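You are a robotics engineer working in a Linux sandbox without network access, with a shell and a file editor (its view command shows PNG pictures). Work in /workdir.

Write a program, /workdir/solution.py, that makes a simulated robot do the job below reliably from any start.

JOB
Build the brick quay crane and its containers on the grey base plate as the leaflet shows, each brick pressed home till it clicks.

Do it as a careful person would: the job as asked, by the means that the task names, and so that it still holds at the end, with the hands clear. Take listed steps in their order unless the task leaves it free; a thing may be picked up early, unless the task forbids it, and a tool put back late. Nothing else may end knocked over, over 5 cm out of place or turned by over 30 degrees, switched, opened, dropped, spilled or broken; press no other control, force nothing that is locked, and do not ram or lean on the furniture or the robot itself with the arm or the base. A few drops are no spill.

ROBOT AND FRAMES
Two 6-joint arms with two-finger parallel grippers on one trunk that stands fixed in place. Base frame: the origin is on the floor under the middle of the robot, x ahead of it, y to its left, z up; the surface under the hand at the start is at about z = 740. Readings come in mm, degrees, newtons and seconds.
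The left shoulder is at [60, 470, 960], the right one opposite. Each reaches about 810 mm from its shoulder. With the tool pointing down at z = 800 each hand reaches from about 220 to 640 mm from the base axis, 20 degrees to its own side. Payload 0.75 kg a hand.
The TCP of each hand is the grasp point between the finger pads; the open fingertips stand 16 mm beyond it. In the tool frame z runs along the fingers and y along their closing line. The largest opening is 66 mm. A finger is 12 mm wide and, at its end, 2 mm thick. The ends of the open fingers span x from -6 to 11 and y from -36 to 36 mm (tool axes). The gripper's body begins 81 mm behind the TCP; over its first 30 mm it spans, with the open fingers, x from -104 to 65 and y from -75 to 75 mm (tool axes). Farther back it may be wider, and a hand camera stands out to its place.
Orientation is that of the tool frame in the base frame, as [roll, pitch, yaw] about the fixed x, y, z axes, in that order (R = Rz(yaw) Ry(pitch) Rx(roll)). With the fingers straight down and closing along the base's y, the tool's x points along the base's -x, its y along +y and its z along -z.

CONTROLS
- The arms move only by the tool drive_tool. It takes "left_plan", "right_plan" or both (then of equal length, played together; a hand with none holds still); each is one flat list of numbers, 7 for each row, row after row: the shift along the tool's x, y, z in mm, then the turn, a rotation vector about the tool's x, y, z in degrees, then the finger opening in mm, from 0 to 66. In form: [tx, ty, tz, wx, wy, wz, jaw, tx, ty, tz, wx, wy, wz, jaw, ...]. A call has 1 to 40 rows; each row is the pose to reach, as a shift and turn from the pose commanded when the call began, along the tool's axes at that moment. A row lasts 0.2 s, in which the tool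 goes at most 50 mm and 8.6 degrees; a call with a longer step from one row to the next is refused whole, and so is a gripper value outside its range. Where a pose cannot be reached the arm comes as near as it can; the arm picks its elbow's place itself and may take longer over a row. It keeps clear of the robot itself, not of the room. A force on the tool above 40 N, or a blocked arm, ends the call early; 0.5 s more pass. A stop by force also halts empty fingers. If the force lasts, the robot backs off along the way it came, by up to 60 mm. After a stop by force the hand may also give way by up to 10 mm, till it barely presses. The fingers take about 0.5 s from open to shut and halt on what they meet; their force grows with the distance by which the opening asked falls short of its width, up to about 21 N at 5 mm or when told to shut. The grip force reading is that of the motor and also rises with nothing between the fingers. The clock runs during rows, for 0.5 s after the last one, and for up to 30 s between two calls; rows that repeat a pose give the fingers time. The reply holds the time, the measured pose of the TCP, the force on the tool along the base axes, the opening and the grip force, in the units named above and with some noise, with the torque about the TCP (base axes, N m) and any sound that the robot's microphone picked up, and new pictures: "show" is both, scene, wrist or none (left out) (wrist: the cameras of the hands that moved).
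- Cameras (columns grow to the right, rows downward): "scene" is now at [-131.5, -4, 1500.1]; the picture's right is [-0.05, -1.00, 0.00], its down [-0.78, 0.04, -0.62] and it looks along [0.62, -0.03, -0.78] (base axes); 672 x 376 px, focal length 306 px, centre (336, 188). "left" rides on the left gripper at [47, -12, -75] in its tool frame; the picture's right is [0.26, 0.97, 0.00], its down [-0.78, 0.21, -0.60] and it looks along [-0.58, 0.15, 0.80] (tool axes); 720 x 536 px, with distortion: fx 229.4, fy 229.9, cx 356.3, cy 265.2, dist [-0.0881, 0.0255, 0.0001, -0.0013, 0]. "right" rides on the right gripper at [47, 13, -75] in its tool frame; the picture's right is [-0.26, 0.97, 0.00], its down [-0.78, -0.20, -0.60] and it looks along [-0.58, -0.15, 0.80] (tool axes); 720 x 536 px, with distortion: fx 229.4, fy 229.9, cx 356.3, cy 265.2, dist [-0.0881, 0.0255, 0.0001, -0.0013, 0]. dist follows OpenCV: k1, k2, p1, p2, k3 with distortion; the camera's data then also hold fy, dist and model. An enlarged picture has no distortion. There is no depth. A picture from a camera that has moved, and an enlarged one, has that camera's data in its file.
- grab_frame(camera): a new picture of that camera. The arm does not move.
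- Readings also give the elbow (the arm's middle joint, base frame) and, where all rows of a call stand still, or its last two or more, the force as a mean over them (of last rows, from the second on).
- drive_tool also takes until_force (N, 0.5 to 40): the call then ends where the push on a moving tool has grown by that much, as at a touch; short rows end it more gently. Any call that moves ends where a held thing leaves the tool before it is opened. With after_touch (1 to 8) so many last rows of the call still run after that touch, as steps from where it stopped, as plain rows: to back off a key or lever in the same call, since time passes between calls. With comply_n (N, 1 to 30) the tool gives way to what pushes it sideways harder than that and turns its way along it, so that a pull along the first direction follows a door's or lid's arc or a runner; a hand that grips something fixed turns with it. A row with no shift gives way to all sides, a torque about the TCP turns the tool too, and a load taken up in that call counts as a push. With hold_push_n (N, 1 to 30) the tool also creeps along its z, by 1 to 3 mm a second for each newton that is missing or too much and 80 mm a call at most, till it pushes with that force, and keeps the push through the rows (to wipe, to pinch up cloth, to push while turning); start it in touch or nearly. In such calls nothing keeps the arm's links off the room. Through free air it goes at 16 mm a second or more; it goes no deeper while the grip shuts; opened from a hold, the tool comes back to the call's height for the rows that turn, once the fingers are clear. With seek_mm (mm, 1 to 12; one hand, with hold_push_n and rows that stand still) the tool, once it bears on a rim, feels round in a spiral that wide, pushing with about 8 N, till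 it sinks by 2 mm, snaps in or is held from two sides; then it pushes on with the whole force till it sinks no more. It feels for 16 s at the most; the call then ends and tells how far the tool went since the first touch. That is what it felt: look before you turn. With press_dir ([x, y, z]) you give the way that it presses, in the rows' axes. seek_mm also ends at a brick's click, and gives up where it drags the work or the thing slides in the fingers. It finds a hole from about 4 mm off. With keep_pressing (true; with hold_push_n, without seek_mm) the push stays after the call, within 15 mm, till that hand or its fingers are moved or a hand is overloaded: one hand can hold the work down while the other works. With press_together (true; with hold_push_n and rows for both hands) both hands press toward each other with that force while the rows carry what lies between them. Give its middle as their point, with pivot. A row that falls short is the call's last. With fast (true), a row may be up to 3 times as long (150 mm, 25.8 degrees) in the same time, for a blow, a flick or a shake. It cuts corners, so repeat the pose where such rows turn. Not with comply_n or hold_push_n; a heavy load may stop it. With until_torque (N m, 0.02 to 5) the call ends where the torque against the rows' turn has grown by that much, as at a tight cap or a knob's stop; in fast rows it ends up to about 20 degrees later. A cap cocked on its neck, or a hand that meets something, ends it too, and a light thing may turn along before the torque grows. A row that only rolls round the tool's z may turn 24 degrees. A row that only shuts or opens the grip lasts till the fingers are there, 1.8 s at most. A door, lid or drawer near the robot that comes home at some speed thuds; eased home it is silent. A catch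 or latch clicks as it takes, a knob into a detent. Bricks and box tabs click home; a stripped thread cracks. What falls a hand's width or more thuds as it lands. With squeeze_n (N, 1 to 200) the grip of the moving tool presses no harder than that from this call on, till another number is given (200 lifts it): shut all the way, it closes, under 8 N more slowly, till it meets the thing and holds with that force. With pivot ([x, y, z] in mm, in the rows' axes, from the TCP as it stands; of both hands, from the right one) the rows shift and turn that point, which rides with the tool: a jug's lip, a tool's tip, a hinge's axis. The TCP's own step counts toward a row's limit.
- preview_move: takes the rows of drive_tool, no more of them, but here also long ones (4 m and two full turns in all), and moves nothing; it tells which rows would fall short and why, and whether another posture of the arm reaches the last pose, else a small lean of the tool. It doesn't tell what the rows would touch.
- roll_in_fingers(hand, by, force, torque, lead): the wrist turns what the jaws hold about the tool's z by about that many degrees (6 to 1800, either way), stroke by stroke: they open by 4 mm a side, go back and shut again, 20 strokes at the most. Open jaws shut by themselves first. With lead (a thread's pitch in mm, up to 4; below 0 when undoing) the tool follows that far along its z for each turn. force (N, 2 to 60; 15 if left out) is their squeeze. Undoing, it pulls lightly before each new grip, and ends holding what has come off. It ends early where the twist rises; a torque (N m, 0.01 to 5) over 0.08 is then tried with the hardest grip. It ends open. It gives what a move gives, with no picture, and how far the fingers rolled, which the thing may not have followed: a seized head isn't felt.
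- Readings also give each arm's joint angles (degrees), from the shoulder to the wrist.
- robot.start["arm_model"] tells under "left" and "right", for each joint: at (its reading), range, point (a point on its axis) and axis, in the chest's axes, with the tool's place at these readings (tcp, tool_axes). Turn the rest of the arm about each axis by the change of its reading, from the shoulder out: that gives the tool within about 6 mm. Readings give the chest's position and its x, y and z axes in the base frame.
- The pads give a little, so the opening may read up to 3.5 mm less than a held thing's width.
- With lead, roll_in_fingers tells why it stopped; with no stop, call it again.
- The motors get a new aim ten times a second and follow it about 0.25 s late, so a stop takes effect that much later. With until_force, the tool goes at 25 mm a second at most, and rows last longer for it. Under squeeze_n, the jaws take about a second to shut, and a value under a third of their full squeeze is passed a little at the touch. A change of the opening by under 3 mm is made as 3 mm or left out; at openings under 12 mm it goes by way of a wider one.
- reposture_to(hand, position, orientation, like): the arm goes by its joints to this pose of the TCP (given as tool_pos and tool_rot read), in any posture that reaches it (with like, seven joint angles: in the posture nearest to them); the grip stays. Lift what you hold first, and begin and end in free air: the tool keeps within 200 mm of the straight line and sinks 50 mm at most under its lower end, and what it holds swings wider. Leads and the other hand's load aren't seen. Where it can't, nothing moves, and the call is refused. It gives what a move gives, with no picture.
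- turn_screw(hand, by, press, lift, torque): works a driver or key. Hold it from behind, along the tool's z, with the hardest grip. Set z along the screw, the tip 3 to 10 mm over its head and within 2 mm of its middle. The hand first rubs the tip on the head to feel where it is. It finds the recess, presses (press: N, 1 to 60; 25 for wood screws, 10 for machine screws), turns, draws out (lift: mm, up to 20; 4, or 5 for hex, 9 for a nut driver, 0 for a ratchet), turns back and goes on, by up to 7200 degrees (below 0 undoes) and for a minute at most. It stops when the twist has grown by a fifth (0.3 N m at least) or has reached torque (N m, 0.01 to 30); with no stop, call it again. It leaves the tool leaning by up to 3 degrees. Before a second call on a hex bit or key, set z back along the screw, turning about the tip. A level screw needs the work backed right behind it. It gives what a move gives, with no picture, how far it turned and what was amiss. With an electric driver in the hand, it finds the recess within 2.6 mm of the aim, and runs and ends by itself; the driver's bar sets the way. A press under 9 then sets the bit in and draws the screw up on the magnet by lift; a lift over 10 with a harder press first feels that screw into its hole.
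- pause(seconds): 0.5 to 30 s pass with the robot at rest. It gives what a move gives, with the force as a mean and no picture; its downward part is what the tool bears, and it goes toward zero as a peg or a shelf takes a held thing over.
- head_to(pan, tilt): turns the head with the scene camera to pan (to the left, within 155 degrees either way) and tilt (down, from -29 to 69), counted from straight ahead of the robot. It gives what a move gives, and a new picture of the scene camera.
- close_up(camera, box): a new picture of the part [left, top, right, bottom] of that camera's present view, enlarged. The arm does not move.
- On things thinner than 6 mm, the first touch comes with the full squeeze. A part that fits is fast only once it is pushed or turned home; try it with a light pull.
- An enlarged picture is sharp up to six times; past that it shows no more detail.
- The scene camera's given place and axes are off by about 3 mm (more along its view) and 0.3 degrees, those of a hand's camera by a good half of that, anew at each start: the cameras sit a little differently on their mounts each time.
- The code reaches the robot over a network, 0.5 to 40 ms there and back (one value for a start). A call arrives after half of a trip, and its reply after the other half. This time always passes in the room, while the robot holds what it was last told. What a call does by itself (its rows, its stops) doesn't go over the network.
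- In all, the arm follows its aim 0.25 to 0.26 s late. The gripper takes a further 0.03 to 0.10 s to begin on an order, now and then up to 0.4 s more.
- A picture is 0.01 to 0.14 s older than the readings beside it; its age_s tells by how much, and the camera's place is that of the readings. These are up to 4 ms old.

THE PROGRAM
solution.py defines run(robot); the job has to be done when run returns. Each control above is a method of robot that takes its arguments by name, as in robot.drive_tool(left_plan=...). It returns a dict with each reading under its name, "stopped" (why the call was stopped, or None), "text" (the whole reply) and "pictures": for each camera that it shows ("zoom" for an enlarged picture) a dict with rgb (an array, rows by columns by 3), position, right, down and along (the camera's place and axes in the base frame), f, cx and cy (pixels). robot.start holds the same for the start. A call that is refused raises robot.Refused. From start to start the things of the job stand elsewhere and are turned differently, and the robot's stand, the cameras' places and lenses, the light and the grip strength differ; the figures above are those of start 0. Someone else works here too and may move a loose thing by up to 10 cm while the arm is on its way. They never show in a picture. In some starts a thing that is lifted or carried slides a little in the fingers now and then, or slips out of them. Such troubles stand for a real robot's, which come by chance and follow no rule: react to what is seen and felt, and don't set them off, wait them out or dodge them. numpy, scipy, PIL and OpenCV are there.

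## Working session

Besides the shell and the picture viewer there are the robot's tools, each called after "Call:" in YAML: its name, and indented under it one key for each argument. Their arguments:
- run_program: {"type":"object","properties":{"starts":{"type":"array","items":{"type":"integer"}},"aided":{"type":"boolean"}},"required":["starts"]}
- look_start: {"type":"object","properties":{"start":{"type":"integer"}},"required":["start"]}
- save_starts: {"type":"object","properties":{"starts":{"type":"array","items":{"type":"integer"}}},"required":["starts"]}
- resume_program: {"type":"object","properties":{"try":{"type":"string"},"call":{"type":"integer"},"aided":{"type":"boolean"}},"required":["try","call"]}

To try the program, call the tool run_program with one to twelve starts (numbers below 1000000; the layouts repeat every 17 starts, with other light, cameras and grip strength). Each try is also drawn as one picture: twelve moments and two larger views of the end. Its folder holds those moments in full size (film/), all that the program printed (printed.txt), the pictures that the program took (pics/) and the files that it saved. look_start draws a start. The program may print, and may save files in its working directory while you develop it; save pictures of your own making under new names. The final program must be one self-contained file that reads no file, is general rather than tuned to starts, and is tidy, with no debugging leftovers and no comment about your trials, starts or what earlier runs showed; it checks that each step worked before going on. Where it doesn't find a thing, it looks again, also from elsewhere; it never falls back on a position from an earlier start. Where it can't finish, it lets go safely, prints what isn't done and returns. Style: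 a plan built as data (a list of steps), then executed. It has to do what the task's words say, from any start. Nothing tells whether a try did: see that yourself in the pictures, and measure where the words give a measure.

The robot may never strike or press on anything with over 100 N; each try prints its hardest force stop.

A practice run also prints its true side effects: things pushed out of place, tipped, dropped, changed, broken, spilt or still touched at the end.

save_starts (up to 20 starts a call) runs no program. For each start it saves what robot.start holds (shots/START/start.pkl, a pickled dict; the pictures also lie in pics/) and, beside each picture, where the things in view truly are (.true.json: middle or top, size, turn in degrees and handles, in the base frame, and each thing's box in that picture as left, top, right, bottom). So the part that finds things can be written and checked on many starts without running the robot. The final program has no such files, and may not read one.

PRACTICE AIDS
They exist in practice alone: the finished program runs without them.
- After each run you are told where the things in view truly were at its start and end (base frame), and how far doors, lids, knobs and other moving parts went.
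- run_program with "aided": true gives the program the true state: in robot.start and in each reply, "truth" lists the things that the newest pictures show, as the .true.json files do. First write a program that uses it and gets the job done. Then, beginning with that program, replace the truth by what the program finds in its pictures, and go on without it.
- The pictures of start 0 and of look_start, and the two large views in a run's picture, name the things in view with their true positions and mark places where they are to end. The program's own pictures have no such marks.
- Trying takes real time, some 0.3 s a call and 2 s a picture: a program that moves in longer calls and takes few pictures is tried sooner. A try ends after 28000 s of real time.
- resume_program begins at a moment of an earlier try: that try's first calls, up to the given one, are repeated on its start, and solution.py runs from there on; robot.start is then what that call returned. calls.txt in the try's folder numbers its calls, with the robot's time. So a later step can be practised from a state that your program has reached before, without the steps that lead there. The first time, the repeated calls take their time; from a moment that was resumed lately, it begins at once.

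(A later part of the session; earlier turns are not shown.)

```bash
cd /workdir && cat src/40_arm.py src/50_hand.py
```

```text
# ---------------------------------------------------------------------------------------------- the arms

class Trouble(Exception):
    """A step went otherwise than planned."""


class Stopped(Trouble):
    """The robot ended a move by itself."""


class Rig:
    """The robot, its newest readings and the number of clicks that it has heard."""

    def __init__(self, robot):
        self.robot, self.readings, self.clicks = robot, robot.start, 0

    def call(self, control, **arguments):
        try:
            reply = getattr(self.robot, control)(**arguments)
        except self.robot.Refused as refusal:
            raise Trouble(f"{control} was refused: {refusal}") from refusal
        if "right_tool_pos" in reply:
            self.readings = reply
        self.clicks += str(reply.get("heard")).count("click")
        return reply

    def close_up(self, camera, box):
        return Picture(self.call("close_up", camera=camera, box=[int(round(v)) for v in box])["pictures"]["zoom"])

    def head_picture(self, pan, tilt):
        wide = Picture(self.call("head_to", pan=pan, tilt=tilt)["pictures"]["scene"])
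        tile = wide.size * wide.f / SURVEY_FOCUS
        centres = [wide.centre + 0.97 * tile * shift for shift in product((-1, 0, 1), (-0.5, 0.5))]
        return stitch(wide, [self.close_up("scene", np.r_[at - tile / 2, at + tile / 2]) for at in centres])


DOWN = np.diag([-1.0, 1.0, -1.0, 1.0])          # the tool with its fingers down
UPPER_ARM_OFFSET = 11.2                         # the upper arm leans this much more than its joint reads
TRUNK_FRONT, TRUNK_TOP = 222.0, 835.0           # the robot keeps a gripper's body out of this corner
ROW_TURN = 7.5
DESCENT, WRIST_WAY = 25.0, (2, -2, 2)           # a descent's length, and how far the wrist's joints turn in it
STIFFNESS = np.array([4.9, 4.9, 4.9, 2.0, 2.0, 2.0])        # N m for each degree that a joint trails its command


class Arm:
    """One arm.  Its joints are swing, shoulder, elbow, forearm roll, wrist pitch and wrist roll."""

    def __init__(self, rig, side):
        self.rig, self.side = rig, side
        start = rig.robot.start
        model = start["arm_model"][side]
        points = np.array(list(model["point"]) + [model["tcp"]]) + start["chest position"]
        self.shoulder = points[1]
        self.lengths = norm(np.diff(points[1::2], axis=0))
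        self.ranges = np.delete(np.array(model["range"], float), 2, axis=0)
        self.ranges[1:3] += [[UPPER_ARM_OFFSET], [-UPPER_ARM_OFFSET]]
        self.ranges[[2, 4], 0] = 10             # keeps the elbow and the wrist from being straight
        self.errors = np.zeros(9)               # what the joints' readings and the shoulder's place are off by
        self.trail = np.zeros(6)                # how much more than foreseen the joints trail after a descent
        self.exact = None                       # the tool's pose as a picture gives it, until the arm moves again
        self.goal = None                        # where a descent that has just ended was to lead
        self.aim, self.jaw, self.anchored = self.read_pose(), self.gap, False

    def read(self, name):
        return np.array(self.rig.readings[f"{self.side}_{name}"], float)

    def read_pose(self):
        if self.exact is not None:
            return self.exact
        return pose(self.read("tool_pos"), Rotation.from_euler("xyz", self.read("tool_rot"), degrees=True).as_matrix())

    @property
    def gap(self):
        return float(np.clip(self.read("finger_gap"), 0, 66))

    @property
    def joints(self):
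        return self.solve(self.read_pose())

    @property
    def pose(self):
        return self.true_tool(self.joints, self.errors)

    def solve(self, tools):
        """The joints that give these poses to an arm without errors."""
        upper, fore, hand = self.lengths
        x, y, z = np.moveaxis(tools[..., :3, 3] - hand * tools[..., :3, 2] - self.shoulder, -1, 0)
        elbow = np.arccos(np.clip((x * x + y * y + z * z - upper ** 2 - fore ** 2) / (2 * upper * fore), -1, 1))
        lean = np.arctan2(np.hypot(x, y), z) - np.arctan2(fore * np.sin(elbow), upper + fore * np.cos(elbow))
        swing = np.arctan2(y, x)
        forearm = Rotation.from_euler("ZY", np.stack([swing, lean + elbow], -1).reshape(-1, 2)).inv().as_matrix()
        wrist = np.moveaxis(forearm.reshape(tools[..., :3, :3].shape) @ tools[..., :3, :3], (-2, -1), (0, 1))
        return np.degrees(np.stack([swing, lean, elbow, np.arctan2(wrist[1, 2], wrist[0, 2]),
                                    np.arccos(np.clip(wrist[2, 2], -1, 1)), np.arctan2(wrist[2, 1], -wrist[2, 0])], -1))

    def tool(self, joints):
        upper = Rotation.from_euler("ZY", joints[:2], degrees=True).as_matrix()
        fore = upper @ turn(y=joints[2])
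        hand = fore @ Rotation.from_euler("ZYZ", joints[3:], degrees=True).as_matrix()
        return pose(self.shoulder + self.lengths @ [upper[:, 2], fore[:, 2], hand[:, 2]], hand)

    def true_tool(self, joints, errors):
        return pose(errors[6:]) @ self.tool(joints + errors[:6])

    def joints_for(self, tools):
        return self.solve(pose(-self.errors[6:]) @ tools) - self.errors[:6]

    def spare(self, tools):
        """How many degrees these poses leave to the joint that is nearest its limit."""
        return (np.ptp(self.ranges, axis=1) / 2 - np.abs(self.joints_for(tools) - self.ranges.mean(1))).min(-1)

    def drawn_in(self, tool, reach=597.0):
        """The pose, shifted level toward the shoulder as far as it takes to be within reach."""
        wrist = apply(tool, (0, 0, -self.lengths[2])) - self.shoulder - self.errors[6:]
        excess = max(0.0, norm(wrist[:2]) - np.sqrt(reach ** 2 - wrist[2] ** 2))
        return pose(-excess * wrist * (1, 1, 0) / norm(wrist[:2])) @ tool

    def line(self, first, last, count):
        """Poses along a straight line, turning the way that the wrist can."""
        places = np.linspace(first[:3, 3], last[:3, 3], count + 1)[1:]
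        postures = np.linspace(self.joints_for(first), self.joints_for(last), count + 1)[1:]
        return [self.drawn_in(pose(place, self.true_tool(joints, self.errors)[:3, :3]), 602.0)
                for place, joints in zip(places, postures)]

    def jacobian(self, joints, point):
        """How a point that rides on the tool moves, in mm for each degree of each joint."""
        here = apply(self.tool(joints), point)
        return np.array([apply(self.tool(joints + step), point) - here for step in 0.01 * np.eye(6)]).T / 0.01

    def sag(self, joints):
        reach = norm((self.tool(joints)[:3, 3] - self.shoulder)[:2])
        return np.array([0, 0.16 + 0.0021 * reach, 0.3, 0, 0, 0])

    @property
    def command(self):
        if not self.anchored:
            self.anchor()
        return self.solve(self.aim)

    def play(self, commands):
        """Plays joint commands, one in each row."""
        self.exact = self.goal = None
        for first in range(0, len(commands), 20):
            aims = np.array([self.tool(command) for command in commands[first:first + 20]])
            rows = [np.r_[offset_of(shift), self.jaw] for shift in inverse(self.aim) @ aims]
            reply = self.rig.call("drive_tool", **{f"{self.side}_plan": np.ravel(rows).tolist()})
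            self.aim = aims[-1]
            self.anchored &= "out of reach" not in reply["text"]
            if reply["stopped"]:
                self.aim, self.anchored = self.read_pose(), False
                raise Stopped(f"the {self.side} arm was {reply['stopped']}")

    def anchor(self):
        """Rows count from the robot's own last command, which is not known at the start and after a stop."""
        self.aim = self.read_pose()
        for lift in (0, 8, 20):
            aim = raised(self.tool(self.joints - self.sag(self.joints)), lift)
            angles = Rotation.from_matrix(aim[:3, :3]).as_euler("xyz", degrees=True)
            with suppress(Trouble):
                self.rig.call("reposture_to", hand=self.side, position=aim[:3, 3].tolist(),
                              orientation=angles.tolist(), like=self.read("joint angles").tolist())
                self.aim, self.anchored, self.exact = aim, True, None
                return

    def steps_through(self, commands, pace):
        """Rows from the present command through these ones, at most `pace` mm apart."""
        rows = [self.command]
        for command in commands:
            step = offset_of(inverse(self.tool(rows[-1])) @ self.tool(command))
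            count = int(max(norm(step[:3]) / pace, norm(step[3:]) / ROW_TURN, np.abs(command - rows[-1]).max() / 12)) + 1
            rows += list(np.linspace(rows[-1], command, count + 1)[1:])
        return rows[1:]

    def move(self, *tools, pace=40.0):
        """Takes the tool through these poses, to within a few mm."""
        if self.spare(np.array(tools)).min() < 0:
            raise Trouble(f"the {self.side} arm cannot reach that far")
        rows = self.steps_through([joints - self.sag(joints) for joints in self.joints_for(np.array(tools))], pace)
        self.play(rows + rows[-1:])
        if norm(self.pose[:3, 3] - tools[-1][:3, 3]) > 25:
            self.anchored = False
            raise Trouble(f"the {self.side} arm fell short")

    def rising(self, heights):
        """Commands that go straight up.  The first one takes up the shoulder's slack, so that nothing is dragged."""
        postures = self.joints_for(np.array([self.drawn_in(raised(self.pose, up), 604.0) for up in (0, *heights)]))
        return [joints - self.sag(joints) * (1, 1.9, 1, 1, 1, 1) for joints in postures]

    def rise(self, height):
        self.play(self.steps_through(self.rising(height * np.array([0.3, 0.6, 1])), 12))

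    def descend(self, goal, beyond=0.0):
        """Comes straight down to the goal, slowly and with each joint turning one way, so that friction repeats.

        To land on something there, it aims a little beyond.  What it misses by is made up for in the next descent.
        """
        if self.spare(goal) < 0:
            raise Trouble(f"the {self.side} arm cannot reach that far")
        joints = self.joints_for(raised(goal, -beyond))
        rates, sag = self.jacobian(joints, TIP), self.sag(joints)
        way = np.r_[np.linalg.solve(rates[:, :3], DESCENT * UP - rates[:, 3:] @ WRIST_WAY), WRIST_WAY]
        command = joints - sag - np.clip(way, -1, 1) * (0.17, 0.7 * sag[1], 0.45, 0.15, 0.2, 0.15) - self.trail
        lift_off = self.rising([9]) if self.pose[2, 3] < goal[2, 3] + DESCENT / 2 else []
        way_down = [command + share * way for share in np.linspace(0.9, 0, 10)]
        self.play(self.steps_through(lift_off + [command + way], 15) + way_down)
        miss = apply(self.pose, TIP) - apply(goal, TIP)
        if self.anchored and norm(miss) < 9:
            miss[2] = 0 if beyond and miss[2] < 0.6 else miss[2] + beyond / 2
            self.trail += np.linalg.pinv(rates) @ miss * (0.45 if norm(miss) < 1.5 else 0.85)
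            self.trail, self.goal = np.clip(self.trail, -0.8, 0.8), goal

    def pushing(self, joints, force, point, ways):
        """The command that pushes down with a point on the tool, while the joints turn these ways (1, 0 or -1)."""
        torques = -force * np.degrees(self.jacobian(joints, point)[2]) / 1000
        return joints - self.sag(joints) * (1 - 0.7 * ways) + torques / STIFFNESS

    def press(self, force, point):
        rows = list(np.linspace(self.command, self.pushing(self.joints, force, point, np.sign(force)), 6)[1:])
        self.play(rows + rows[-1:])

    def drag(self, shift):
        """Slides what the fingertips rest on over the table."""
        postures = self.joints_for(np.array([pose(share * shift) @ self.pose for share in np.linspace(0, 1, 14)]))
        ways = np.sign(postures[-1] - postures[0])
        self.play(self.steps_through([self.pushing(joints, 7, TIP, ways) for joints in postures], 10))
        self.press(0, TIP)

    def press_home(self, point, forces):
        """Presses harder and harder till a click is heard, and lets up again."""
        clicks = self.rig.clicks
        with suppress(Stopped):
            for force in forces:
                if self.rig.clicks == clicks:
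                    self.press(force, point)
        self.press(0, point)
        return self.rig.clicks > clicks

    def set_jaw(self, opening):
        self.jaw = float(opening)
        self.play([self.command] * 2)


# ---------------------------------------------------------------------------------------------- the hands' cameras

HAND_VIEW = (120, 0, 600, 357)
ERROR_SPREAD = np.array([1.3, 0.2, 0.33, 3, 3, 2.5, 12, 4, 1.2])


class Hand(Arm):
    """An arm with its camera.  Whatever it sees standing on the table teaches it its own errors."""

    def __init__(self, rig, side):
        super().__init__(rig, side)
        self.lens = Picture(rig.robot.start["pictures"][side])
        self.given_mount = self.mount = inverse(self.read_pose()) @ self.lens.pose
        self.doubt = self.first_doubt()
        self.load = None                        # the held part, in the tool's frame
        self.shunned = []                       # poses at which something has lately gone wrong
        self.calibrated = False

    def first_doubt(self):
        """The covariance of the errors.  They are large at the wrist, but mostly cancel at the fingertips."""
        joints = self.solve(offset(*self.shoulder[:2] + (480, 0), TABLE) @ DOWN)
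        slopes = np.c_[self.jacobian(joints, TIP), np.eye(3)] / 6
        return np.linalg.inv(np.diag(ERROR_SPREAD ** -2) + slopes.T @ slopes)

    def camera(self, picture, errors=None):
        joints = self.solve(picture.pose @ inverse(self.given_mount))
        return self.true_tool(joints, self.errors if errors is None else errors) @ self.mount

    def look(self, box=HAND_VIEW):
        picture = self.rig.close_up(self.side, box)
        self.exact = picture.pose @ inverse(self.given_mount)
        if self.goal is not None:
            self.trail[5] += 0.6 * rotvec(inverse(self.goal) @ self.pose)[2]
            self.goal = None
        return picture

    def fingers(self):
        return finger_shape(round(self.gap)), inverse(self.mount)

    def screens(self):
        return [self.fingers()] + ([(shape_of(self.load.name), inverse(self.mount) @ self.load.pose)] if self.load else [])

    def find_mount(self, pictures):
        """Measures where the camera sits from the open fingertips."""
        tips, shifts = finger_shape(self.gap, FINGER_CUTS[:2]), []
        for picture in pictures:
            fits = [fit_shape(picture, tips, inverse(self.given_mount) @ offset(x, y), (), (7, 4, 2, 1.2), (3, 3, 2, 0.1, 0.1, 0.1))
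                    for x, y in product((-2.5, 0, 2.5), repeat=2)]
            shifts.append(inverse(max(fits, key=lambda fit: fit.score).pose)[:3, 3])
        self.mount = pose(np.median(shifts, axis=0), self.given_mount[:3, :3])

    def sensitivity(self, picture, expected):
        """How the arm's errors shift and turn a thing that is seen, along the thing's own axes."""
        seen_at = inverse(self.camera(picture)) @ expected
        return np.array([offset_of(inverse(expected) @ self.camera(picture, self.errors + step) @ seen_at)
                         for step in 0.01 * np.eye(9)]).T / 0.01

    def learn(self, picture, fit, expected):
        """A Kalman step.  A thing that has been moved still tells the table's height and tilt."""
        self.doubt += np.diag((0.018 * ERROR_SPREAD) ** 2)
        slopes = self.sensitivity(picture, expected)
        miss = offset_of(inverse(expected) @ self.camera(picture) @ fit.pose)
        for shift, spin in ((2, 0.7), (50, 20)):
            spread = slopes @ self.doubt @ slopes.T + 4 * fit.doubt + np.diag(np.square([shift, shift, 0.5, 0.25, 0.25, spin]))
            if miss @ np.linalg.solve(spread, miss) < 20:
                gain = self.doubt @ slopes.T @ np.linalg.inv(spread)
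                self.errors, self.doubt = self.errors - gain @ miss, self.doubt - gain @ slopes @ self.doubt
                return

    def spot(self, picture, shape, expected, reach):
        """Fits a thing that stands on the table within `reach` of where it is expected; the pose is the camera's."""
        slopes, screens = self.sensitivity(picture, expected), self.screens()
        unsure = np.sqrt(np.diag(slopes @ self.doubt @ slopes.T))
        guess = inverse(self.camera(picture)) @ expected
        guesses = [guess @ offset(z=z, rz=yaw) for z in either_way(2 * unsure[2], 250 / shape.length)
                   for yaw in either_way(2 * unsure[5] + reach / 4, 160 / shape.length)]
        slack = (20, 20, 0.4 + 2 * unsure[2], *np.maximum(unsure[3:5], 0.15), 10)
        fits = [fit_shape(picture, shape, found.pose, screens, slack=slack)
                for found in search_near(picture, shape, guesses, reach + 2.5 * unsure[:2].max(), screens, keep=4)]
        return max(fits, key=lambda fit: fit.worth, default=Fit(guess, 0.0, 0))

    def locate(self, picture, shape, expected, reach):
        """Spots a thing and learns from it.  The pose is the room's; the score is zero if the thing is not there."""
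        fit, screens = self.spot(picture, shape, expected, reach), self.screens()
        if fit.score < FOUND:
            return Fit(expected, 0.0, 0)
        free = fit_shape(picture, shape, fit.pose, screens, (1.5, 1))
        if free.score > 0.6 and free.count > 150:
            self.learn(picture, free, expected)
        level = inverse(self.camera(picture)) @ standing(self.camera(picture) @ fit.pose, expected[2, 3])
        fit = fit_shape(picture, shape, level, screens, (2.5, 1.5, 1), (20, 20, 0.4, 0.25, 0.25, 10))
        return fit._replace(pose=self.camera(picture) @ fit.pose)

    def calibrate(self, pictures, things):
        """Finds the errors that most of the things in these pictures agree on, and then refines them."""
        self.find_mount(pictures)
        self.errors, self.doubt = np.zeros(9), self.first_doubt()
        sights = []
        for picture in pictures:
            places = apply(inverse(self.camera(picture)), [at[:3, 3] + 10 * UP for _, at in things])
            sights += [(picture, *things[k]) for k in np.argsort(norm(places))[:8]
                       if picture.shows(picture.project(places[k]), 40)]
        slopes, misses = np.zeros((len(sights), 6, 9)), np.zeros((len(sights), 6))
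        for k, (picture, shape, at) in enumerate(sights):
            if shape.length < 70 and (fit := self.spot(picture, shape, at, 6)).score > FOUND:
                sureness = np.linalg.inv(np.linalg.cholesky(9 * fit.doubt + np.diag([2, 2, 1, 1, 1, 1])))
                slopes[k] = sureness @ self.sensitivity(picture, at)
                misses[k] = sureness @ offset_of(inverse(at) @ self.camera(picture) @ fit.pose)
        known = np.linalg.inv(self.doubt)
        for leeway in (12, 6, 4, 3, 2, 2, 2):
            weights = (1 + (norm(misses + slopes @ self.errors) / leeway) ** 2) ** -2
            self.doubt = np.linalg.inv(known + np.einsum("n,nij,nik", weights, slopes, slopes))
            self.errors = -self.doubt @ np.einsum("n,nij,ni", weights, slopes, misses)
        scores = [self.locate(*sight, 4).score for sight in sights]
        self.calibrated = True
        return scores

    def grip(self, part):
        """Shuts the fingers on a part, which they centre and partly square.  Gives the ways in which it may sit."""
        opening, held = self.jaw, inverse(self.pose) @ part.pose
        self.set_jaw(0)
        if not KINDS[part.name].width * PITCH - 4.5 < self.gap < opening - 5:
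            self.set_jaw(opening)
            raise Trouble(f"the fingers did not get hold of the {part.name}")
        pinched = apply(held, apply(inverse(held), TIP - 6 * UP) * (1, 0, 1))
        roll, _, twist = np.degrees(np.arcsin(np.cross(held[:3, 1], (0, np.sign(held[1, 1]), 0))))
        shares = product(*(np.linspace(angle, 0, int(abs(angle) / 3.5) + 1) for angle in (roll, twist)))
        ways = [offset(*pinched * (1, 0, 1), rx=rx, rz=rz) @ pose(-pinched) @ held for rx, rz in shares]
        self.load = Part(part.name, ways[0])
        return ways

    def release(self, opening):
        self.set_jaw(opening)
        self.load = None

    def look_at_load(self):
        name, held = self.load
        pixels = self.lens.project(apply(inverse(self.mount) @ held, shape_of(name).hulls[0]))
        return self.look(np.clip([pixels.min(0) - 16, pixels.max(0) + 22], 0, self.lens.size).ravel())

    def measure_load(self, ways=None):
        """Finds where the held part sits.  The pads leave it free to slide along them and to pitch."""
        name = self.load.name
        if self.gap < 8:
            self.load = None
            raise Trouble(f"the {name} has left the fingers")
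        shape, picture, screens = shape_of(name), self.look_at_load(), [self.fingers()]
        guesses = inverse(self.mount) @ np.array(ways or [self.load.pose])
        skew = 0.4 if len(guesses) == 1 else 2
        spin = 3 if name == "black drum" else skew
        depth = 1 if KINDS[name].width > 1 else 0.03        # a narrow part's size tells little of its distance

        def best_fit(guesses, reach, axes, slack):
            fits = [fit_shape(picture, shape, found.pose, screens, (6, 4, 2.5, 1.5), slack)
                    for found in search_near(picture, shape, guesses, reach, screens, 3, axes)]
            return max(fits, key=lambda fit: fit.score, default=Fit(guesses[0], 0.0, 0))

        fit = best_fit(guesses, 2.5, (0, 1), (2, 1, depth, skew, 1, spin))
        if len(guesses) == 1 and (fit.score < FOUND + 0.1 or norm((fit.pose - guesses[0])[:3, 3]) > 1.2):
            pitched = [guesses[0] @ offset(ry=pitch) for pitch in either_way(24, 3)]
            slid = best_fit(pitched, 12, (0, 2), (3, 1, 3, skew, 4, spin))
            fit = slid if slid.score > max(fit.score + 0.08, FOUND) else fit
        if fit.score > FOUND - 0.1:
            self.load = Part(name, self.mount @ fit.pose)
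        return fit

    @property
    def overhang(self):
        """How far the fingertips reach below the held part's foot."""
        return -apply(inverse(self.load.pose), hand_points(round(self.gap), 0))[:, 2].min()


def either_way(limit, step):
    count = int(limit / step + 0.5)
    return np.arange(-count, count + 1) * step
```

```bash
cd /workdir && cat src/60_planner.py
```

```text
# ---------------------------------------------------------------------------------------------- choosing grasps and ways

HOVER = 55.0
CLEARANCE = 22.0
RELAY_COST = 2.5

# A hand takes the part that stands at `source` by a grasp (the tool's pose in the part's frame) and with this opening.
# It fits it at a seat in the base plate's frame or, with no seat, puts it down at the best of the places.
Carry = namedtuple("Carry", "cost hand source grasp opening seat places", defaults=[None] * 6)
Places = namedtuple("Places", "poses costs")


def opening_for(name):
    return KINDS[name].width * PITCH + 16


def span_of(name, twist):
    """How wide a part is between fingers that are turned against it by this much."""
    length, width = 2 * half_size(name)
    across, along = np.cos(np.radians(twist)), abs(np.sin(np.radians(twist)))
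    return min((width + 20 * along) / across, width * across + length * along)


def is_flat(name):
    return KINDS[name].height == PLATE


@lru_cache(maxsize=None)
def grasps_of(name, along, most_lean, most_roll):
    """Grasps across the part's width, with their leans and rolls.  A flat part is taken right down at the table."""
    tip = 0.0 if is_flat(name) else 6.0
    half = (KINDS[name].height - tip) / 2
    along = 5.0 if KINDS[name].form == "slope" else along
    options = np.array(list(product((0, 180), either_way(most_lean, 6), either_way(most_roll * (tip > 0), 7))))
    grasps = []
    for flip, lean, roll in options:
        height = tip + half * np.cos(np.radians(lean)) + 5.1 * np.sin(np.radians(abs(lean))) + 0.3 * abs(roll)
        attitude = offset(along, 0, height, rz=flip) @ offset(rx=roll) @ offset(ry=lean) @ DOWN
        grasps.append(attitude @ offset(-PAD_X, 0, half - TIP_Z))
    return np.array(grasps), np.abs(options[:, 1]), np.abs(options[:, 2])


def turned(name, matrix, span=360):
    """The poses in which the part stands just as it does in this one."""
    return matrix @ np.array([offset(rz=yaw) for yaw in range(0, span, symmetry(name))])


def carried(points, tools):
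    return points @ tools[:, :3, :3].transpose(0, 2, 1) + tools[:, None, :3, 3]


def tool_costs(hand, tools, gap, ground, least_spare=0.8):
    """What speaks against working at each of these poses: joints near their limits, and things in the way."""
    spare = np.minimum(hand.spare(tools), hand.spare(raised(tools, 30)) + 3)
    usable = spare > least_spare
    costs = np.where(usable, 0.04 * np.maximum(least_spare + 8 - spare, 0) ** 2, np.inf)
    for margin, weight, most in ((2, 0.35, 200), (8, 0.05, 20)):
        costs[usable] += weight * np.minimum(ground.depth(carried(hand_points(gap, margin), tools[usable])), most)
    x, _, z = carried(BODY_POINTS, tools[usable]).T
    costs[usable] += np.maximum(np.where(x < TRUNK_FRONT, TRUNK_TOP, TABLE + 6) - z, 0).max(0, initial=0)
    for shunned in hand.shunned:
        costs += 2 * ((norm((tools - shunned)[..., :2, 3]) < 25) & (norm((tools - shunned)[..., :3, 0]) < 0.4))
    return costs


def best_picks(hand, name, places, grasps, gap, ground):
    """For each place and grasp: the least cost of taking the part, and the part's pose that goes with it."""
    sources = turned(name, places[:, None])
    costs = tool_costs(hand, sources[:, :, None] @ grasps, gap, ground)
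    return costs.min(1), np.take_along_axis(sources, costs.argmin(1)[..., None, None], 1)


def loose_picks(hand, part, ground):
    """The best ways to take a part that is only to be moved.  If need be it is taken aslant or off its middle."""
    name, kind = part.name, KINDS[part.name]
    twists = () if kind.form == "round" else (22, -22) if kind.form == "slope" else (22, -22, 42, -42)
    alongs = either_way(half_size(name)[0] - PITCH, 32 if kind.length > 4 else 16) if kind.length > 3 else [0.0]
    options = [(along, 0, 16) for along in alongs] + [(0.0, twist, 10) for twist in (0, *twists)]
    picks = []
    for along, twist, room in options:
        grasps, leans, rolls = grasps_of(name, along, 54, 14)
        grasps, opening = offset(rz=twist) @ grasps, min(round(span_of(name, twist)) + room, 66)
        (costs,), (sources,) = best_picks(hand, name, part.pose[None], grasps, opening, ground)
        costs += (leans / 30) ** 2 + (rolls / 8) ** 2 + abs(twist) / 12 + (along / 70) ** 2 + (16 - room) / 8
        picks += [Carry(costs[k], hand, sources[k], grasps[k], opening) for k in np.argsort(costs)[:6]]
    return sorted(picks, key=lambda pick: pick.cost)[:16]


def free_places(name, ground, hands, plate):
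    """Poses with room for the part and the fingers on the bare table, close to the hands and the base plate."""
    spots = np.mgrid[220:700:20, -600:500:20].reshape(2, -1).T
    spine = np.linspace(-1, 1, 9)[:, None] * np.r_[np.ptp(half_size(name)), 0, 0]
    distances = [norm(spots - point[:2]) for point in (plate[:3, 3], *(hand.shoulder for hand in hands))]
    distances[0] = distances[0] + 250
    places = set()
    for yaw in range(0, symmetry(name), 15):
        room = ground.room[ground.cells(spots[:, None] + (spine @ turn(z=yaw).T)[:, :2])].min(1) - half_size(name)[1]
        for pair, wanted in product(combinations(distances, 2), (25, 70)):
            order = np.argsort(np.max(pair, axis=0) + 4 * np.maximum(wanted - room, 0))
            places.update((*spots[k], yaw) for k in order[room[order] > 14][:6])
    return np.array([offset(x, y, TABLE, rz=yaw) for x, y, yaw in sorted(places)]).reshape(-1, 4, 4)


def fitting_costs(hand, step, plate, ground):
    """The seats and the grasps for a step, and what speaks against each pair of them."""
    grasps, leans, _ = grasps_of(step.kind, studs_under(step).mean(0)[0], 30, 0)
    seats = turned(step.kind, pose(seat_of(step)), 180)
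    tools = plate @ seats[:, None] @ grasps
    # The camera sees more of the studs from over the plate's middle.
    outlook = norm((tools @ (47, 0, 0, 1) - plate[:, 3])[..., :2]) / 150
    costs = tool_costs(hand, tools, opening_for(step.kind) - 4, ground, 4)
    return seats, grasps, costs + outlook - outlook.min() + (leans / 13) ** 2


def last_carries(hands, step, places, plate, ground):
    """The best carry from each of the places to the step's seat."""
    best, opening = [Carry(np.inf)] * len(places), opening_for(step.kind)
    for hand in hands:
        seats, grasps, fitting = fitting_costs(hand, step, plate, ground)
        good = np.argsort(fitting.min(0))[:len(grasps) if len(places) == 1 else 8]
        costs, sources = best_picks(hand, step.kind, places, grasps[good], opening, ground)
        costs += fitting.min(0)[good]
        for i, k in enumerate(costs.argmin(1)):
            if costs[i, k] < best[i].cost:
                seat = seats[fitting[:, good[k]].argmin()]
                best[i] = Carry(costs[i, k], hand, sources[i, k], grasps[good[k]], opening, seat)
    return best


def best_place(hand, name, grasp, opening, places, ground):
    """The least cost of putting a part down by this grasp, and the part's pose that goes with it."""
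    poses = turned(name, places.poses[:, None])
    costs = tool_costs(hand, poses @ grasp, opening, ground, 3) + places.costs[:, None]
    return costs.min(), poses.reshape(-1, 4, 4)[costs.argmin()]


def best_relay(hands, step, part, plate, ground, later_ground):
    """The best carry to a free place, counting what it will cost to go on from there when the step is due."""
    poses, best = free_places(part.name, later_ground, hands, plate), Carry(np.inf)
    onward = [carry.cost for carry in last_carries(hands, step, poses, plate, later_ground)]
    places = Places(poses, np.minimum(onward, 10 + norm((poses - plate)[:, :2, 3]) / 100))
    picks = [pick for hand in hands for pick in loose_picks(hand, part, ground)]
    for pick in sorted(picks, key=lambda pick: pick.cost):
        if RELAY_COST + pick.cost + places.costs.min(initial=np.inf) < best.cost:
            cost = RELAY_COST + pick.cost + best_place(pick.hand, part.name, pick.grasp, pick.opening, places, ground)[0]
            best = min(best, pick._replace(cost=cost, places=places), key=lambda carry: carry.cost)
    return best


def next_carry(hands, step, part, plate, ground):
    """The first carry on the cheapest way of a loose part to its seat."""
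    direct, = last_carries(hands, step, part.pose[None], plate, ground)
    if direct.cost < RELAY_COST:
        return direct
    return min(direct, best_relay(hands, step, part, plate, ground, ground), key=lambda carry: carry.cost)


def best_poke(hands, spot, ground, shift):
    """The hand and the pose in which shut fingers best stand on a spot, also once it has been shifted."""
    options = np.array(list(product(range(0, 360, 90), either_way(30, 6), either_way(14, 7))))
    tools = spot @ np.array([offset(rz=yaw) @ offset(rx=roll) @ offset(ry=lean) @ DOWN @ pose(-TIP)
                             for yaw, lean, roll in options])
    costs = np.array([tool_costs(hand, raised(tools, STUD_HEIGHT + 3), 0, ground, 3)
                      + 100 * (hand.spare(pose(shift) @ tools) < 3)
                      + norm(hand.joints_for(tools) - hand.joints) / 200 for hand in hands])
    costs += (options[:, 1] / 13) ** 2 + (options[:, 2] / 6) ** 2
    which, best = np.unravel_index(costs.argmin(), costs.shape)
    return hands[which], tools[best]


def plate_shift(hands, steps, plate, ground, loose):
    """How the base plate is best shifted for these steps; not at all while the first one's seat is within reach."""
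    def reach_cost(step, shift):
        return min(20, *(fitting_costs(hand, step, pose(shift) @ plate, ground)[2].min() for hand in hands))

    def cost(shift):
        covered = foot + shift
        return (sum(reach_cost(step, shift) for step in steps) + norm(shift) / 15 + crowd.depth(covered) / 20
                + 100 * np.mean(~crowd.table[crowd.cells(covered)]))

    if reach_cost(steps[0], np.zeros(3)) < 6:
        return np.zeros(3)
    foot, crowd = apply(plate, shape_of("base plate").edges[::7, :3] * (1.1, 1.2, 0)), ground.with_parts(loose)
    return min([np.zeros(3)] + [length * way for length in (25, 45, 70, 100) for way in ring(12)], key=cost)


def plan_way(hand, goal, ground):
    """Poses that lead the tool to the goal: up, across and down, no higher and no farther round than need be."""
    points = hand_points(round(max(hand.gap, hand.jaw)), 0)
    if hand.load:
        points = np.vstack([points, apply(hand.load.pose, shape_of(hand.load.name).edges[::5, :3])])
    start, ground, ways = hand.pose, ground.grown(CLEARANCE), []
    for level, pull in product(TABLE + np.array([75, 100, 125, 150, 180, 220, 280, 350]), (0, 50, 120)):
        first, last = (hand.drawn_in(pose([-pull * (end[0, 3] > 450), 0, max(level - end[2, 3], 0)]) @ end) for end in (start, goal))
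        way, cost = [], 2.0 * pull
        for here, there in ((start, first), (first, last), (last, goal)):
            length = norm((there - here)[:3, 3]) + np.abs(hand.joints_for(there) - hand.joints_for(here)).max()
            leg = np.array(hand.line(here, there, int(length / 35) + 1))
            cost += length * (1 + ground.depth(carried(points, leg)).mean() + 1000 * (hand.spare(leg).min() < 0))
            way += list(leg) if length > 1 or there is goal else []
        ways.append((cost, way))
    return min(ways, key=lambda way: way[0])[1]
```

```bash
cd /workdir && cat src/70_builder.py; cat dev/trace.py; cat dev/mk.sh
```

```text
# ---------------------------------------------------------------------------------------------- building

HEAD_VIEWS = ((-6, 52), (-18, 54), (8, 50))
ON_STUDS = 3.9                                  # a part that rests on the studs' tops is this high over its seat
ALIGNED = 0.58                                  # the studs surely take a part from this far off
NUDGES = np.vstack([np.zeros((2, 3)), 0.6 * ring(4)])
TAPS, CARRIES, ATTEMPTS = 16, 10, 7


def stud_miss(hand, step, target):
    """How far beside its stud the held part's worst socket is, and how high the sockets are over the seat."""
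    shifts = apply(inverse(target) @ hand.pose @ hand.load.pose, studs_under(step)) - studs_under(step)
    return norm(shifts[:, :2]).max(), shifts[:, 2].mean()


def forces_for(name):
    """How hard a held part is pressed; any harder and it would slide in the fingers."""
    kind = KINDS[name]
    return (11, 17) if kind.width == 1 else (12, 20) if kind.length == 2 or is_flat(name) else (12, 20, 26)


class Builder:
    """Knows what lies where, and carries the steps out."""

    def __init__(self, robot):
        self.rig = Rig(robot)
        self.hands = [Hand(self.rig, side) for side in ("left", "right")]
        self.at_work = list(self.hands)
        self.plate, self.built, self.loose = None, (), []
        self.bare_ground = Ground(np.zeros(MAP_SIZE, np.float32), np.zeros(MAP_SIZE, bool))
        self.pressed = False                    # whether the next step's part may be stuck on its studs
        self.clicks = 0                         # the clicks that had been heard before it was brought there

    def ground(self, without=None, before=None):
        """All that stands on the table, now or when a later step is due."""
        parts = [part for part in self.loose if part is not without]
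        if self.plate is not None:
            steps = PLAN[:PLAN.index(before)] if before else self.built
            parts += [Part("base plate", self.plate)]
            parts += [Part(step.kind, self.plate @ pose(seat_of(step))) for step in steps]
        return self.bare_ground.with_parts(parts)

    def things(self):
        plate = shape_of("base plate", self.built), self.plate
        return [plate] + [(shape_of(part.name), part.pose) for part in self.loose]

    def forget(self, part):
        self.loose = [other for other in self.loose if other is not part]

    # ------------------------------------------------------------------ getting about

    def travel(self, hand, goal):
        self.park(but=hand)
        self.at_work = [hand]
        hand.move(*plan_way(hand, hand.drawn_in(goal), self.ground()))

    def park(self, but=None):
        for hand in [hand for hand in self.at_work if hand is not but]:
            hand.move(*plan_way(hand, offset(330, hand.shoulder[1], TABLE + 350) @ DOWN, self.ground()))
            self.at_work.remove(hand)

    # ------------------------------------------------------------------ looking

    def survey(self):
        """Finds the base plate and the loose parts with the head, which turns further while any is missing."""
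        self.park()
        names = [step.kind for step in PLAN[len(self.built) + self.pressed:]]
        for hand in self.hands:
            if hand.load:
                names.remove(hand.load.name)
        findings = []
        for pan, tilt in HEAD_VIEWS:
            survey = Survey(self.rig.head_picture(pan, tilt))
            plate = survey.find_plate(self.built)
            if plate is not None:
                parts = survey.find_parts(names) if names else []
                findings.append((plate, parts + survey.hidden_parts(names, parts, self.loose), survey.ground()))
                if len(findings[-1][1]) == len(names):
                    break
        if not findings:
            raise Trouble("the base plate is not to be seen")
        self.plate, self.loose, self.bare_ground = max(findings, key=lambda finding: len(finding[1]))
        if not self.built and self.plate[1, 0] > 0:
            self.plate = self.plate @ offset(rz=180)        # the leaflet's front is the side toward the robot

    def search(self, name):
        """Looks for a part with the hands' cameras, first behind the crane, where the head cannot see."""
        for spot in [self.plate[:2, 3] + (80, 0), *product((300, 430, 560), (-350, -120, 120, 350))]:
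            hand = min(self.hands, key=lambda hand: norm(spot - hand.shoulder[:2]))
            self.calibrate(hand)
            hand.jaw = 66.0
            self.travel(hand, offset(*spot, TABLE + 200) @ DOWN)
            picture = hand.look()
            picture.pose = hand.camera(picture)
            survey = Survey(picture)
            for shape, at in self.things() + [(finger_shape(66, FINGER_CUTS[:3]), hand.pose)]:
                survey.set_aside(shape, at)
            found = survey.find_parts([name])
            if found:
                self.loose += found
                return
        raise Trouble(f"no {name} is to be seen")

    def calibrate(self, hand):
        """Shows the hand's camera the base plate and some of the parts from four sides, unless it has seen them."""
        if hand.calibrated:
            return
        hand.jaw, pictures, ground = 66.0, [], self.ground().grown(CLEARANCE)
        spots = np.array([at[:2, 3] for _, at in self.things()])
        costs = norm(spots - hand.shoulder[:2]) / 100 - 2 * (np.arange(len(spots)) == 0)
        for yaw in np.sign(hand.shoulder[1]) * np.array([0, 40, -50, -120]):
            views = np.array([hand.drawn_in(offset(*spot, TABLE + 115, rz=yaw) @ DOWN, 560) for spot in spots])
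            best = np.argmin(costs + tool_costs(hand, views, 66, ground))
            costs += 3 * (norm(spots - spots[best]) < 70)
            self.travel(hand, views[best])
            pictures.append(hand.look())
        hand.calibrate(pictures, self.things())

    def find_part(self, hand, part, expected, reach):
        """The part's pose as this hand sees it.  A part that is not there is forgotten."""
        fit = hand.locate(hand.look(), shape_of(part.name), standing(expected, part.pose[2, 3]), reach)
        if not fit.score:
            self.forget(part)
            raise Trouble(f"the {part.name} is not where it was")
        part.pose[:] = standing(fit.pose, part.pose[2, 3])
        return fit.pose if KINDS[part.name].width > 1 else pose(fit.pose[:3, 3], expected[:3, :3])

    def find_plate(self, hand, picture, reach):
        """The base plate as this hand sees it.  Its studs look alike, so it must fit no better one stud farther on."""
        shape = shape_of("base plate", self.built)
        fit = hand.locate(picture, shape, self.plate, reach)
        seen_at = inverse(hand.camera(picture)) @ fit.pose
        rivals = [fit_shape(picture, shape, seen_at @ pose(PITCH * way), hand.screens(), (1,), (1, 1, *[0.1] * 4))
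                  for way in ring(4) if reach > 3]
        if not fit.score or any(rival.worth > 1.03 * fit.worth for rival in rivals):
            raise Trouble("the base plate is not where it was")
        self.plate = standing(fit.pose)
        return fit.pose

    def find_seat(self, hand, seat, reach):
        """The seat's pose as this hand sees it, measured together with the hand's load."""
        target = self.find_plate(hand, hand.look(), reach) @ seat
        if hand.measure_load().score < FOUND - 0.1 or hand.overhang > 2:
            raise Trouble(f"the {hand.load.name} sits badly in the fingers")
        return target

    def looks_home(self, hand, step):
        """Whether the hand, from above, sees the step's part right at its seat."""
        picture = hand.look()
        plate = inverse(hand.camera(picture)) @ self.find_plate(hand, picture, 4)
        seat, screens = plate @ pose(seat_of(step)), hand.screens() + [(shape_of("base plate", self.built), plate)]
        fit = fit_shape(picture, shape_of(step.kind), seat, screens, slack=(3, 3, 0.05, 0.1, 0.1, 1))
        self.home = fit.score, fit.count, offset_of(inverse(seat) @ fit.pose)
        return fit.score > FOUND and norm((fit.pose - seat)[:3, 3]) < 0.6

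    # ------------------------------------------------------------------ handling

    def pick(self, part, carry):
        """Takes the part, unless it is seen to stand so that the carry has to be planned anew."""
        hand, grasp, flat = carry.hand, carry.grasp, is_flat(part.name)
        hand.jaw = carry.opening
        self.travel(hand, raised(carry.source @ grasp, HOVER))
        seen = self.find_part(hand, part, carry.source, 10)
        moved = offset_of(inverse(carry.source) @ seen)
        if norm(moved[:2]) > 6 or abs(moved[5]) > 8 or hand.spare(seen @ grasp) < 0:
            return False
        for allowed in (1.5, 2.0, 2.5, 3.0):
            hand.descend(seen @ grasp, 1.0 * flat)
            seen = self.find_part(hand, part, seen, 3)
            along, across, above = apply(inverse(seen) @ hand.pose, TIP) - apply(grasp, TIP)
            if max(abs(along), abs(across) / 2, abs(above) * (1.4 if flat else 0.7)) < allowed:
                break
        else:
            raise Trouble(f"the fingers do not get down beside the {part.name}")
        ways = hand.grip(Part(part.name, seen))
        self.forget(part)
        hand.rise(HOVER)
        hand.measure_load(ways)
        return True

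    def put_down(self, hand, opening, places):
        name, grasp = hand.load.name, inverse(hand.load.pose)
        opening = min(max(opening, round(hand.gap) + 12), 66)
        _, place = best_place(hand, name, grasp, opening, places, self.ground())
        self.travel(hand, raised(place @ grasp, HOVER))
        hand.measure_load()
        place = raised(place, max(hand.overhang, 0))
        for allowed in (1.5, 3.0, 6.0):
            hand.descend(place @ inverse(hand.load.pose), 1.0)
            landed = hand.pose @ hand.load.pose
            if landed[2, 3] < place[2, 3] + allowed:
                break
        else:
            raise Trouble(f"something lies where the {name} was to be put down")
        hand.release(opening)
        self.loose.append(Part(name, standing(landed)))
        hand.rise(HOVER)

    def set_on_studs(self, hand, step, seat, target):
        """Sets the held part lightly on its studs, as often as it takes to meet them.  Gives its height then."""
        for tap in range(TAPS):
            allowed = ALIGNED + 0.025 * tap
            hand.descend(target @ offset(z=ON_STUDS) @ inverse(hand.load.pose), 1.7)
            if tap % 3 == 0 or stud_miss(hand, step, target)[0] < allowed + 0.4:
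                target = self.find_seat(hand, seat, 2)
                aside, above = stud_miss(hand, step, target)
                if aside < allowed and above < ON_STUDS + 1.5 or self.rig.clicks > self.clicks:
                    return above
        raise Trouble(f"the {step.kind} does not come to rest over its studs")

    def fit_on(self, hand, step, seat):
        """Presses the held part on, till it clicks or has at least sunk onto its studs, and lets go of it."""
        self.travel(hand, raised(self.plate @ seat, 35) @ inverse(hand.load.pose))
        target, self.clicks = self.find_seat(hand, seat, 5), self.rig.clicks
        for nudge in map(pose, NUDGES):
            before = self.set_on_studs(hand, step, seat @ nudge, target @ nudge)
            self.pressed = True
            if hand.press_home(apply(hand.load.pose, studs_under(step).mean(0)), forces_for(step.kind)):
                break
            target = self.find_seat(hand, seat, 2)
            aside, above = stud_miss(hand, step, target)
            if aside < 1 and above < max(before - 0.9, ON_STUDS - 0.7) or self.rig.clicks > self.clicks:
                break
            self.pressed = False
        else:
            raise Trouble(f"the {step.kind} does not go onto its studs")
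        hand.release(opening_for(step.kind) - 4)
        hand.rise(45)
        self.looks_home(hand, step)

    def poke(self, spot, shift=np.zeros(3)):
        """Stands a hand's shut fingers on a spot that is given in the base plate's frame."""
        hand, tool = best_poke(self.hands, self.plate @ pose(spot), self.ground(), shift)
        tool = inverse(self.plate) @ tool
        self.calibrate(hand)
        hand.jaw = 0.0
        self.travel(hand, raised(self.plate @ tool, 35))
        hand.descend(self.find_plate(hand, hand.look(), 5) @ tool, 1.0)
        return hand

    def push_home(self, step):
        """Pushes on a part's top, over each group of studs that holds it, till it clicks."""
        kind, studs = KINDS[step.kind], studs_under(step)
        groups = [studs] * 2 if kind.length <= 4 else [studs[:4], studs[-4:], studs] * 2
        for group in groups:
            hand = self.poke(seat_of(step) + group.mean(0) + (6 * (kind.form == "slope"), 0, kind.height + 1.5))
            clicked = hand.press_home(TIP, (14, 22, 28, 34)[:2 + len(group) // 4])
            hand.rise(40)
            if clicked:
                return True
        return self.looks_home(hand, step)

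    def settle(self, step):
        """A part that was pressed on is built once it is home; if it won't go home, it is a loose part again."""
        if self.rig.clicks > self.clicks or self.push_home(step):
            self.built += (step,)
        else:
            self.loose.append(Part(step.kind, raised(self.plate @ pose(seat_of(step)), ON_STUDS)))
        self.pressed = False

    def draw_plate_in(self, step):
        """Slides the base plate nearer if the hands cannot reach the step's seat."""
        shift = plate_shift(self.hands, PLAN[PLAN.index(step):], self.plate, self.bare_ground, self.loose)
        if shift.any():
            hand = self.poke(PLATE * UP, shift)
            hand.drag(shift)
            hand.rise(HOVER)
            self.plate = pose(shift) @ self.plate
            self.survey()

    # ------------------------------------------------------------------ the steps

    def carry_aside(self, step, chosen):
        """A part that this step would wall in, if there is one, and the carry that takes it away."""
        def pick_cost(part, before):
            return min(loose_picks(hand, part, self.ground(part, before))[0].cost for hand in self.hands)

        later = PLAN[PLAN.index(step) + 1:]
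        for part in self.loose:
            due = [other for other in later if other.kind == part.name]
            if due and part is not chosen and norm((part.pose - self.plate @ pose(seat_of(step)))[:2, 3]) < 150:
                cost = pick_cost(part, later[0])
                if cost > 2.5 and cost > pick_cost(part, step) + 0.5:
                    grounds = self.ground(part), self.ground(part, due[-1])
                    carry = best_relay(self.hands, due[-1], part, self.plate, *grounds)
                    if carry.cost < np.inf:
                        return part, carry
        return None

    def choose_carry(self, step):
        if all(part.name != step.kind for part in self.loose):
            self.search(step.kind)
        options = [(part, next_carry(self.hands, step, part, self.plate, self.ground(part)))
                   for part in self.loose if part.name == step.kind]
        part, carry = min(options, key=lambda option: (option[0].pose[2, 3] == TABLE, option[1].cost
                                                       + norm((option[0].pose - self.plate)[:2, 3]) / 300))
        if carry.cost == np.inf:
            raise Trouble(f"the {step.kind} is out of reach")
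        return self.carry_aside(step, part) or (part, carry)

    def make_carry(self, part, carry, step):
        if not carry.hand.calibrated:
            self.calibrate(carry.hand)
        elif self.pick(part, carry):
            if carry.seat is None:
                self.put_down(carry.hand, carry.opening, carry.places)
            else:
                self.fit_on(carry.hand, step, carry.seat)

    def build(self, step):
        self.draw_plate_in(step)
        for _ in range(CARRIES):
            if not self.pressed:
                self.make_carry(*self.choose_carry(step), step)
            if self.pressed:
                self.settle(step)
            if step in self.built:
                return
        raise Trouble(f"no good way is found for the {step.kind}")

    def recover(self):
        """Gets the hands clear and empty, and looks at everything anew."""
        for hand in self.at_work:
            if hand.load and (self.pressed or hand.gap < 8):
                hand.release(opening_for(hand.load.name) - 4)
            hand.rise(40)
        self.survey()
        for hand in self.hands:
            if hand.load:
                poses = free_places(hand.load.name, self.ground(), self.hands, self.plate)
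                self.put_down(hand, opening_for(hand.load.name), Places(poses, np.zeros(len(poses))))

    def carry_out(self, step):
        for hand in self.hands:
            hand.shunned = []
        for attempt in range(ATTEMPTS):
            try:
                if attempt or self.plate is None:
                    self.recover()
                self.build(step)
                return True
            except Trouble as trouble:
                print(f"panel {step.panel}, {step.kind}: {trouble}")
                for hand in self.at_work:
                    hand.shunned.append(hand.pose)
        return False

    def finish(self):
        for _ in range(3):
            with suppress(Trouble):
                return self.recover()


def run(robot):
    builder = Builder(robot)
    for step in PLAN:
        if not builder.carry_out(step):
            break
    builder.finish()
    left = PLAN[len(builder.built):]
    if left:
        print("not done:", ", ".join(f"{step.kind} (panel {step.panel})" for step in left))


# ---- dev tracing
import pickle as _pk, time as _time, traceback as _tb
np.set_printoptions(precision=1,suppress=True,linewidth=220)
_LOG=[]; _TR=[]; _ST=dict(taps=0,pics=0,surveys=0,pushes=0,picks=0); _B=[]
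def _t(*a): _TR.append('%4d '%len(_LOG)+' '.join(('%.2f'%x if isinstance(x,(float,np.floating)) else str(x)) for x in a))
def note(**k): _LOG[-1]['notes'].update(k)
_call0=Rig.call
def _call(self,control,**a):
    r=_call0(self,control,**a)
    e={k:v for k,v in r.items() if k not in('pictures','text')}
    e['extra']=[l for l in r['text'].split('\n') if not l.startswith(('left_','right_','chest','head pan','t:','left joints','right joints','truth','stops so far')) and 'times;' not in l]
    e['pictures']={c:{k:v for k,v in p.items() if k!='rgb'} for c,p in r.get('pictures',{}).items()}
    e['control']=control; e['args']=a; e['notes']={}; _ST['pics']+=len(e['pictures'])
    _LOG.append(e)
    if e['extra']: _t('      >>',e['extra'])
    return r
Rig.call=_call
def _wrap(cls,name,before=None,after=None):
    f=getattr(cls,name)
    def g(self,*a,**k):
        c=before(self,*a,**k) if before else None
        try: r=f(self,*a,**k)
        except Trouble as e:
            if not hasattr(e,'told'): e.told=1; _t('!!!!',name,e)
            raise
        if after: after(self,r,c,*a,**k)
        return r
    setattr(cls,name,g)
def _count(k): _ST[k]+=1
def _xy(T): return np.r_[T[:2,3],yaw_of(T)]
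def _hs(h): return dict(side=h.side,errors=h.errors.copy(),doubt=h.doubt.copy(),mount=h.mount,gap=h.gap,load=tuple(h.load) if h.load else None,trail=h.trail.copy(),given=(h.given_mount,h.shoulder,h.lengths))
_wrap(Builder,'__init__',after=lambda s,r,c,*a:_B.append(s))
_wrap(Builder,'build',lambda s,step:(_t('== STEP',PLAN.index(step),step.kind,'t=%.0f'%s.rig.readings['t']),note(state=dict(built=len(s.built),plate=s.plate,loose=[(p.name,p.pose.copy()) for p in s.loose],hands=[_hs(h) for h in s.hands]))))
_wrap(Builder,'survey',lambda s,*a:_count('surveys'),lambda s,r,c,*a:(_t('survey plate',_xy(s.plate),'loose',len(s.loose),'built',len(s.built)),note(survey=dict(plate=s.plate,loose=[(p.name,p.pose.copy()) for p in s.loose],built=len(s.built)))))
_wrap(Builder,'calibrate',lambda s,h:_t(' calibrate',h.side),lambda s,r,c,h:_t(' calibrated',h.errors,'mount',(h.mount-h.given_mount)[:3,3]))
def _desc(k):
    g=k.grasp; return 'lean %.0f roll %.0f twist %.0f open %d cost %.1f'%(np.degrees(np.arctan2(g[2,0],-g[2,2])),np.degrees(np.arcsin(g[2,1])),np.degrees(np.arctan(-g[0,1]/g[1,1])),k.opening,k.cost)
_wrap(Builder,'pick',lambda s,p,k:(_count('picks'),_t(' pick',k.hand.side,p.name,_xy(k.source),_desc(k))),lambda s,r,c,*a:r or _t(' replan'))
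_wrap(Builder,'put_down',lambda s,h,*a:_t(' put_down',h.side),lambda s,r,c,*a:_t(' put',_xy(s.loose[-1].pose)))
_wrap(Builder,'fit_on',lambda s,h,*a:_t(' fit_on',h.side),lambda s,r,c,*a:_t(' fitted',s.rig.clicks>s.clicks))
_wrap(Builder,'push_home',lambda s,*a:(_count('pushes'),_t(' push_home')),lambda s,r,c,*a:_t(' pushed',r))
_wrap(Builder,'looks_home',after=lambda s,r,c,*a:_t('   home',r,*s.home))
_wrap(Builder,'search',lambda s,n:_t(' search',n))
_wrap(Arm,'drag',lambda h,sh:_t(' drag',h.side,sh))
_wrap(Hand,'locate',lambda h,pic,sh,ex,reach:note(locate=dict(_hs(h),expected=ex,reach=reach,shape=sh.key)),lambda h,f,c,pic,sh,ex,reach:(note(found=f.pose,after=h.errors.copy()),_t('   locate',f.score,f.count,offset_of(inverse(ex)@f.pose))))
_wrap(Hand,'measure_load',lambda h,*a:_hs(h),lambda h,f,c,*a:(note(load=c,found=h.load.pose),_t('   load',f.score,f.count,offset_of(inverse(c['load'][1])@h.load.pose),'gap',h.gap,'over %.1f'%h.overhang)))
_wrap(Hand,'grip',after=lambda h,r,c,p:_t('   grip',h.gap))
_wrap(Arm,'descend',after=lambda h,r,c,goal,*a,**k:(_count('taps'),_t('  descend miss',apply(h.pose,TIP)-apply(goal,TIP),'Fz',h.read('wrist_force')[2]),note(descend=dict(goal=h.joints_for(goal),got=h.joints,cmd=h.solve(h.aim),trail=h.trail.copy(),side=h.side))))
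_wrap(Arm,'press',lambda h,f,p:h.pose,lambda h,r,c,f,p:_t('  press',f,'moved',apply(h.pose,p)-apply(c,p),'F',h.read('wrist_force')))
_so=shape_of
def shape_of(*a): s=_so(*a); s.key=(a[0],tuple(tuple(x) for x in a[1]) if a[1:] else ()); return s
_sm=stud_miss
def stud_miss(hand,step,target):
    placed=inverse(target)@hand.pose@hand.load.pose; r=_sm(hand,step,target); s='   rel %s miss %.2f'%(offset_of(placed),r[0])
    if not _TR[-1].endswith(s): _t(s)
    return r
_run=run
def run(robot):
    t0=_time.time()
    try: _run(robot)
    except Exception: _t(_tb.format_exc()); print(_tb.format_exc())
    finally:
        _pk.dump(_LOG,open('log.pkl','wb')); open('trace.txt','w').write('\n'.join(_TR)+'\n')
        print('built',len(_B[0].built),'clicks',_B[0].rig.clicks,'calls',len(_LOG),_ST,'real %.0f'%(_time.time()-t0))
#!/bin/bash
# dev/mk.sh extra files... -> solution.py
cd /workdir; cat src/*.py "$@" > solution.py; python3 -m py_compile solution.py && echo ok
```

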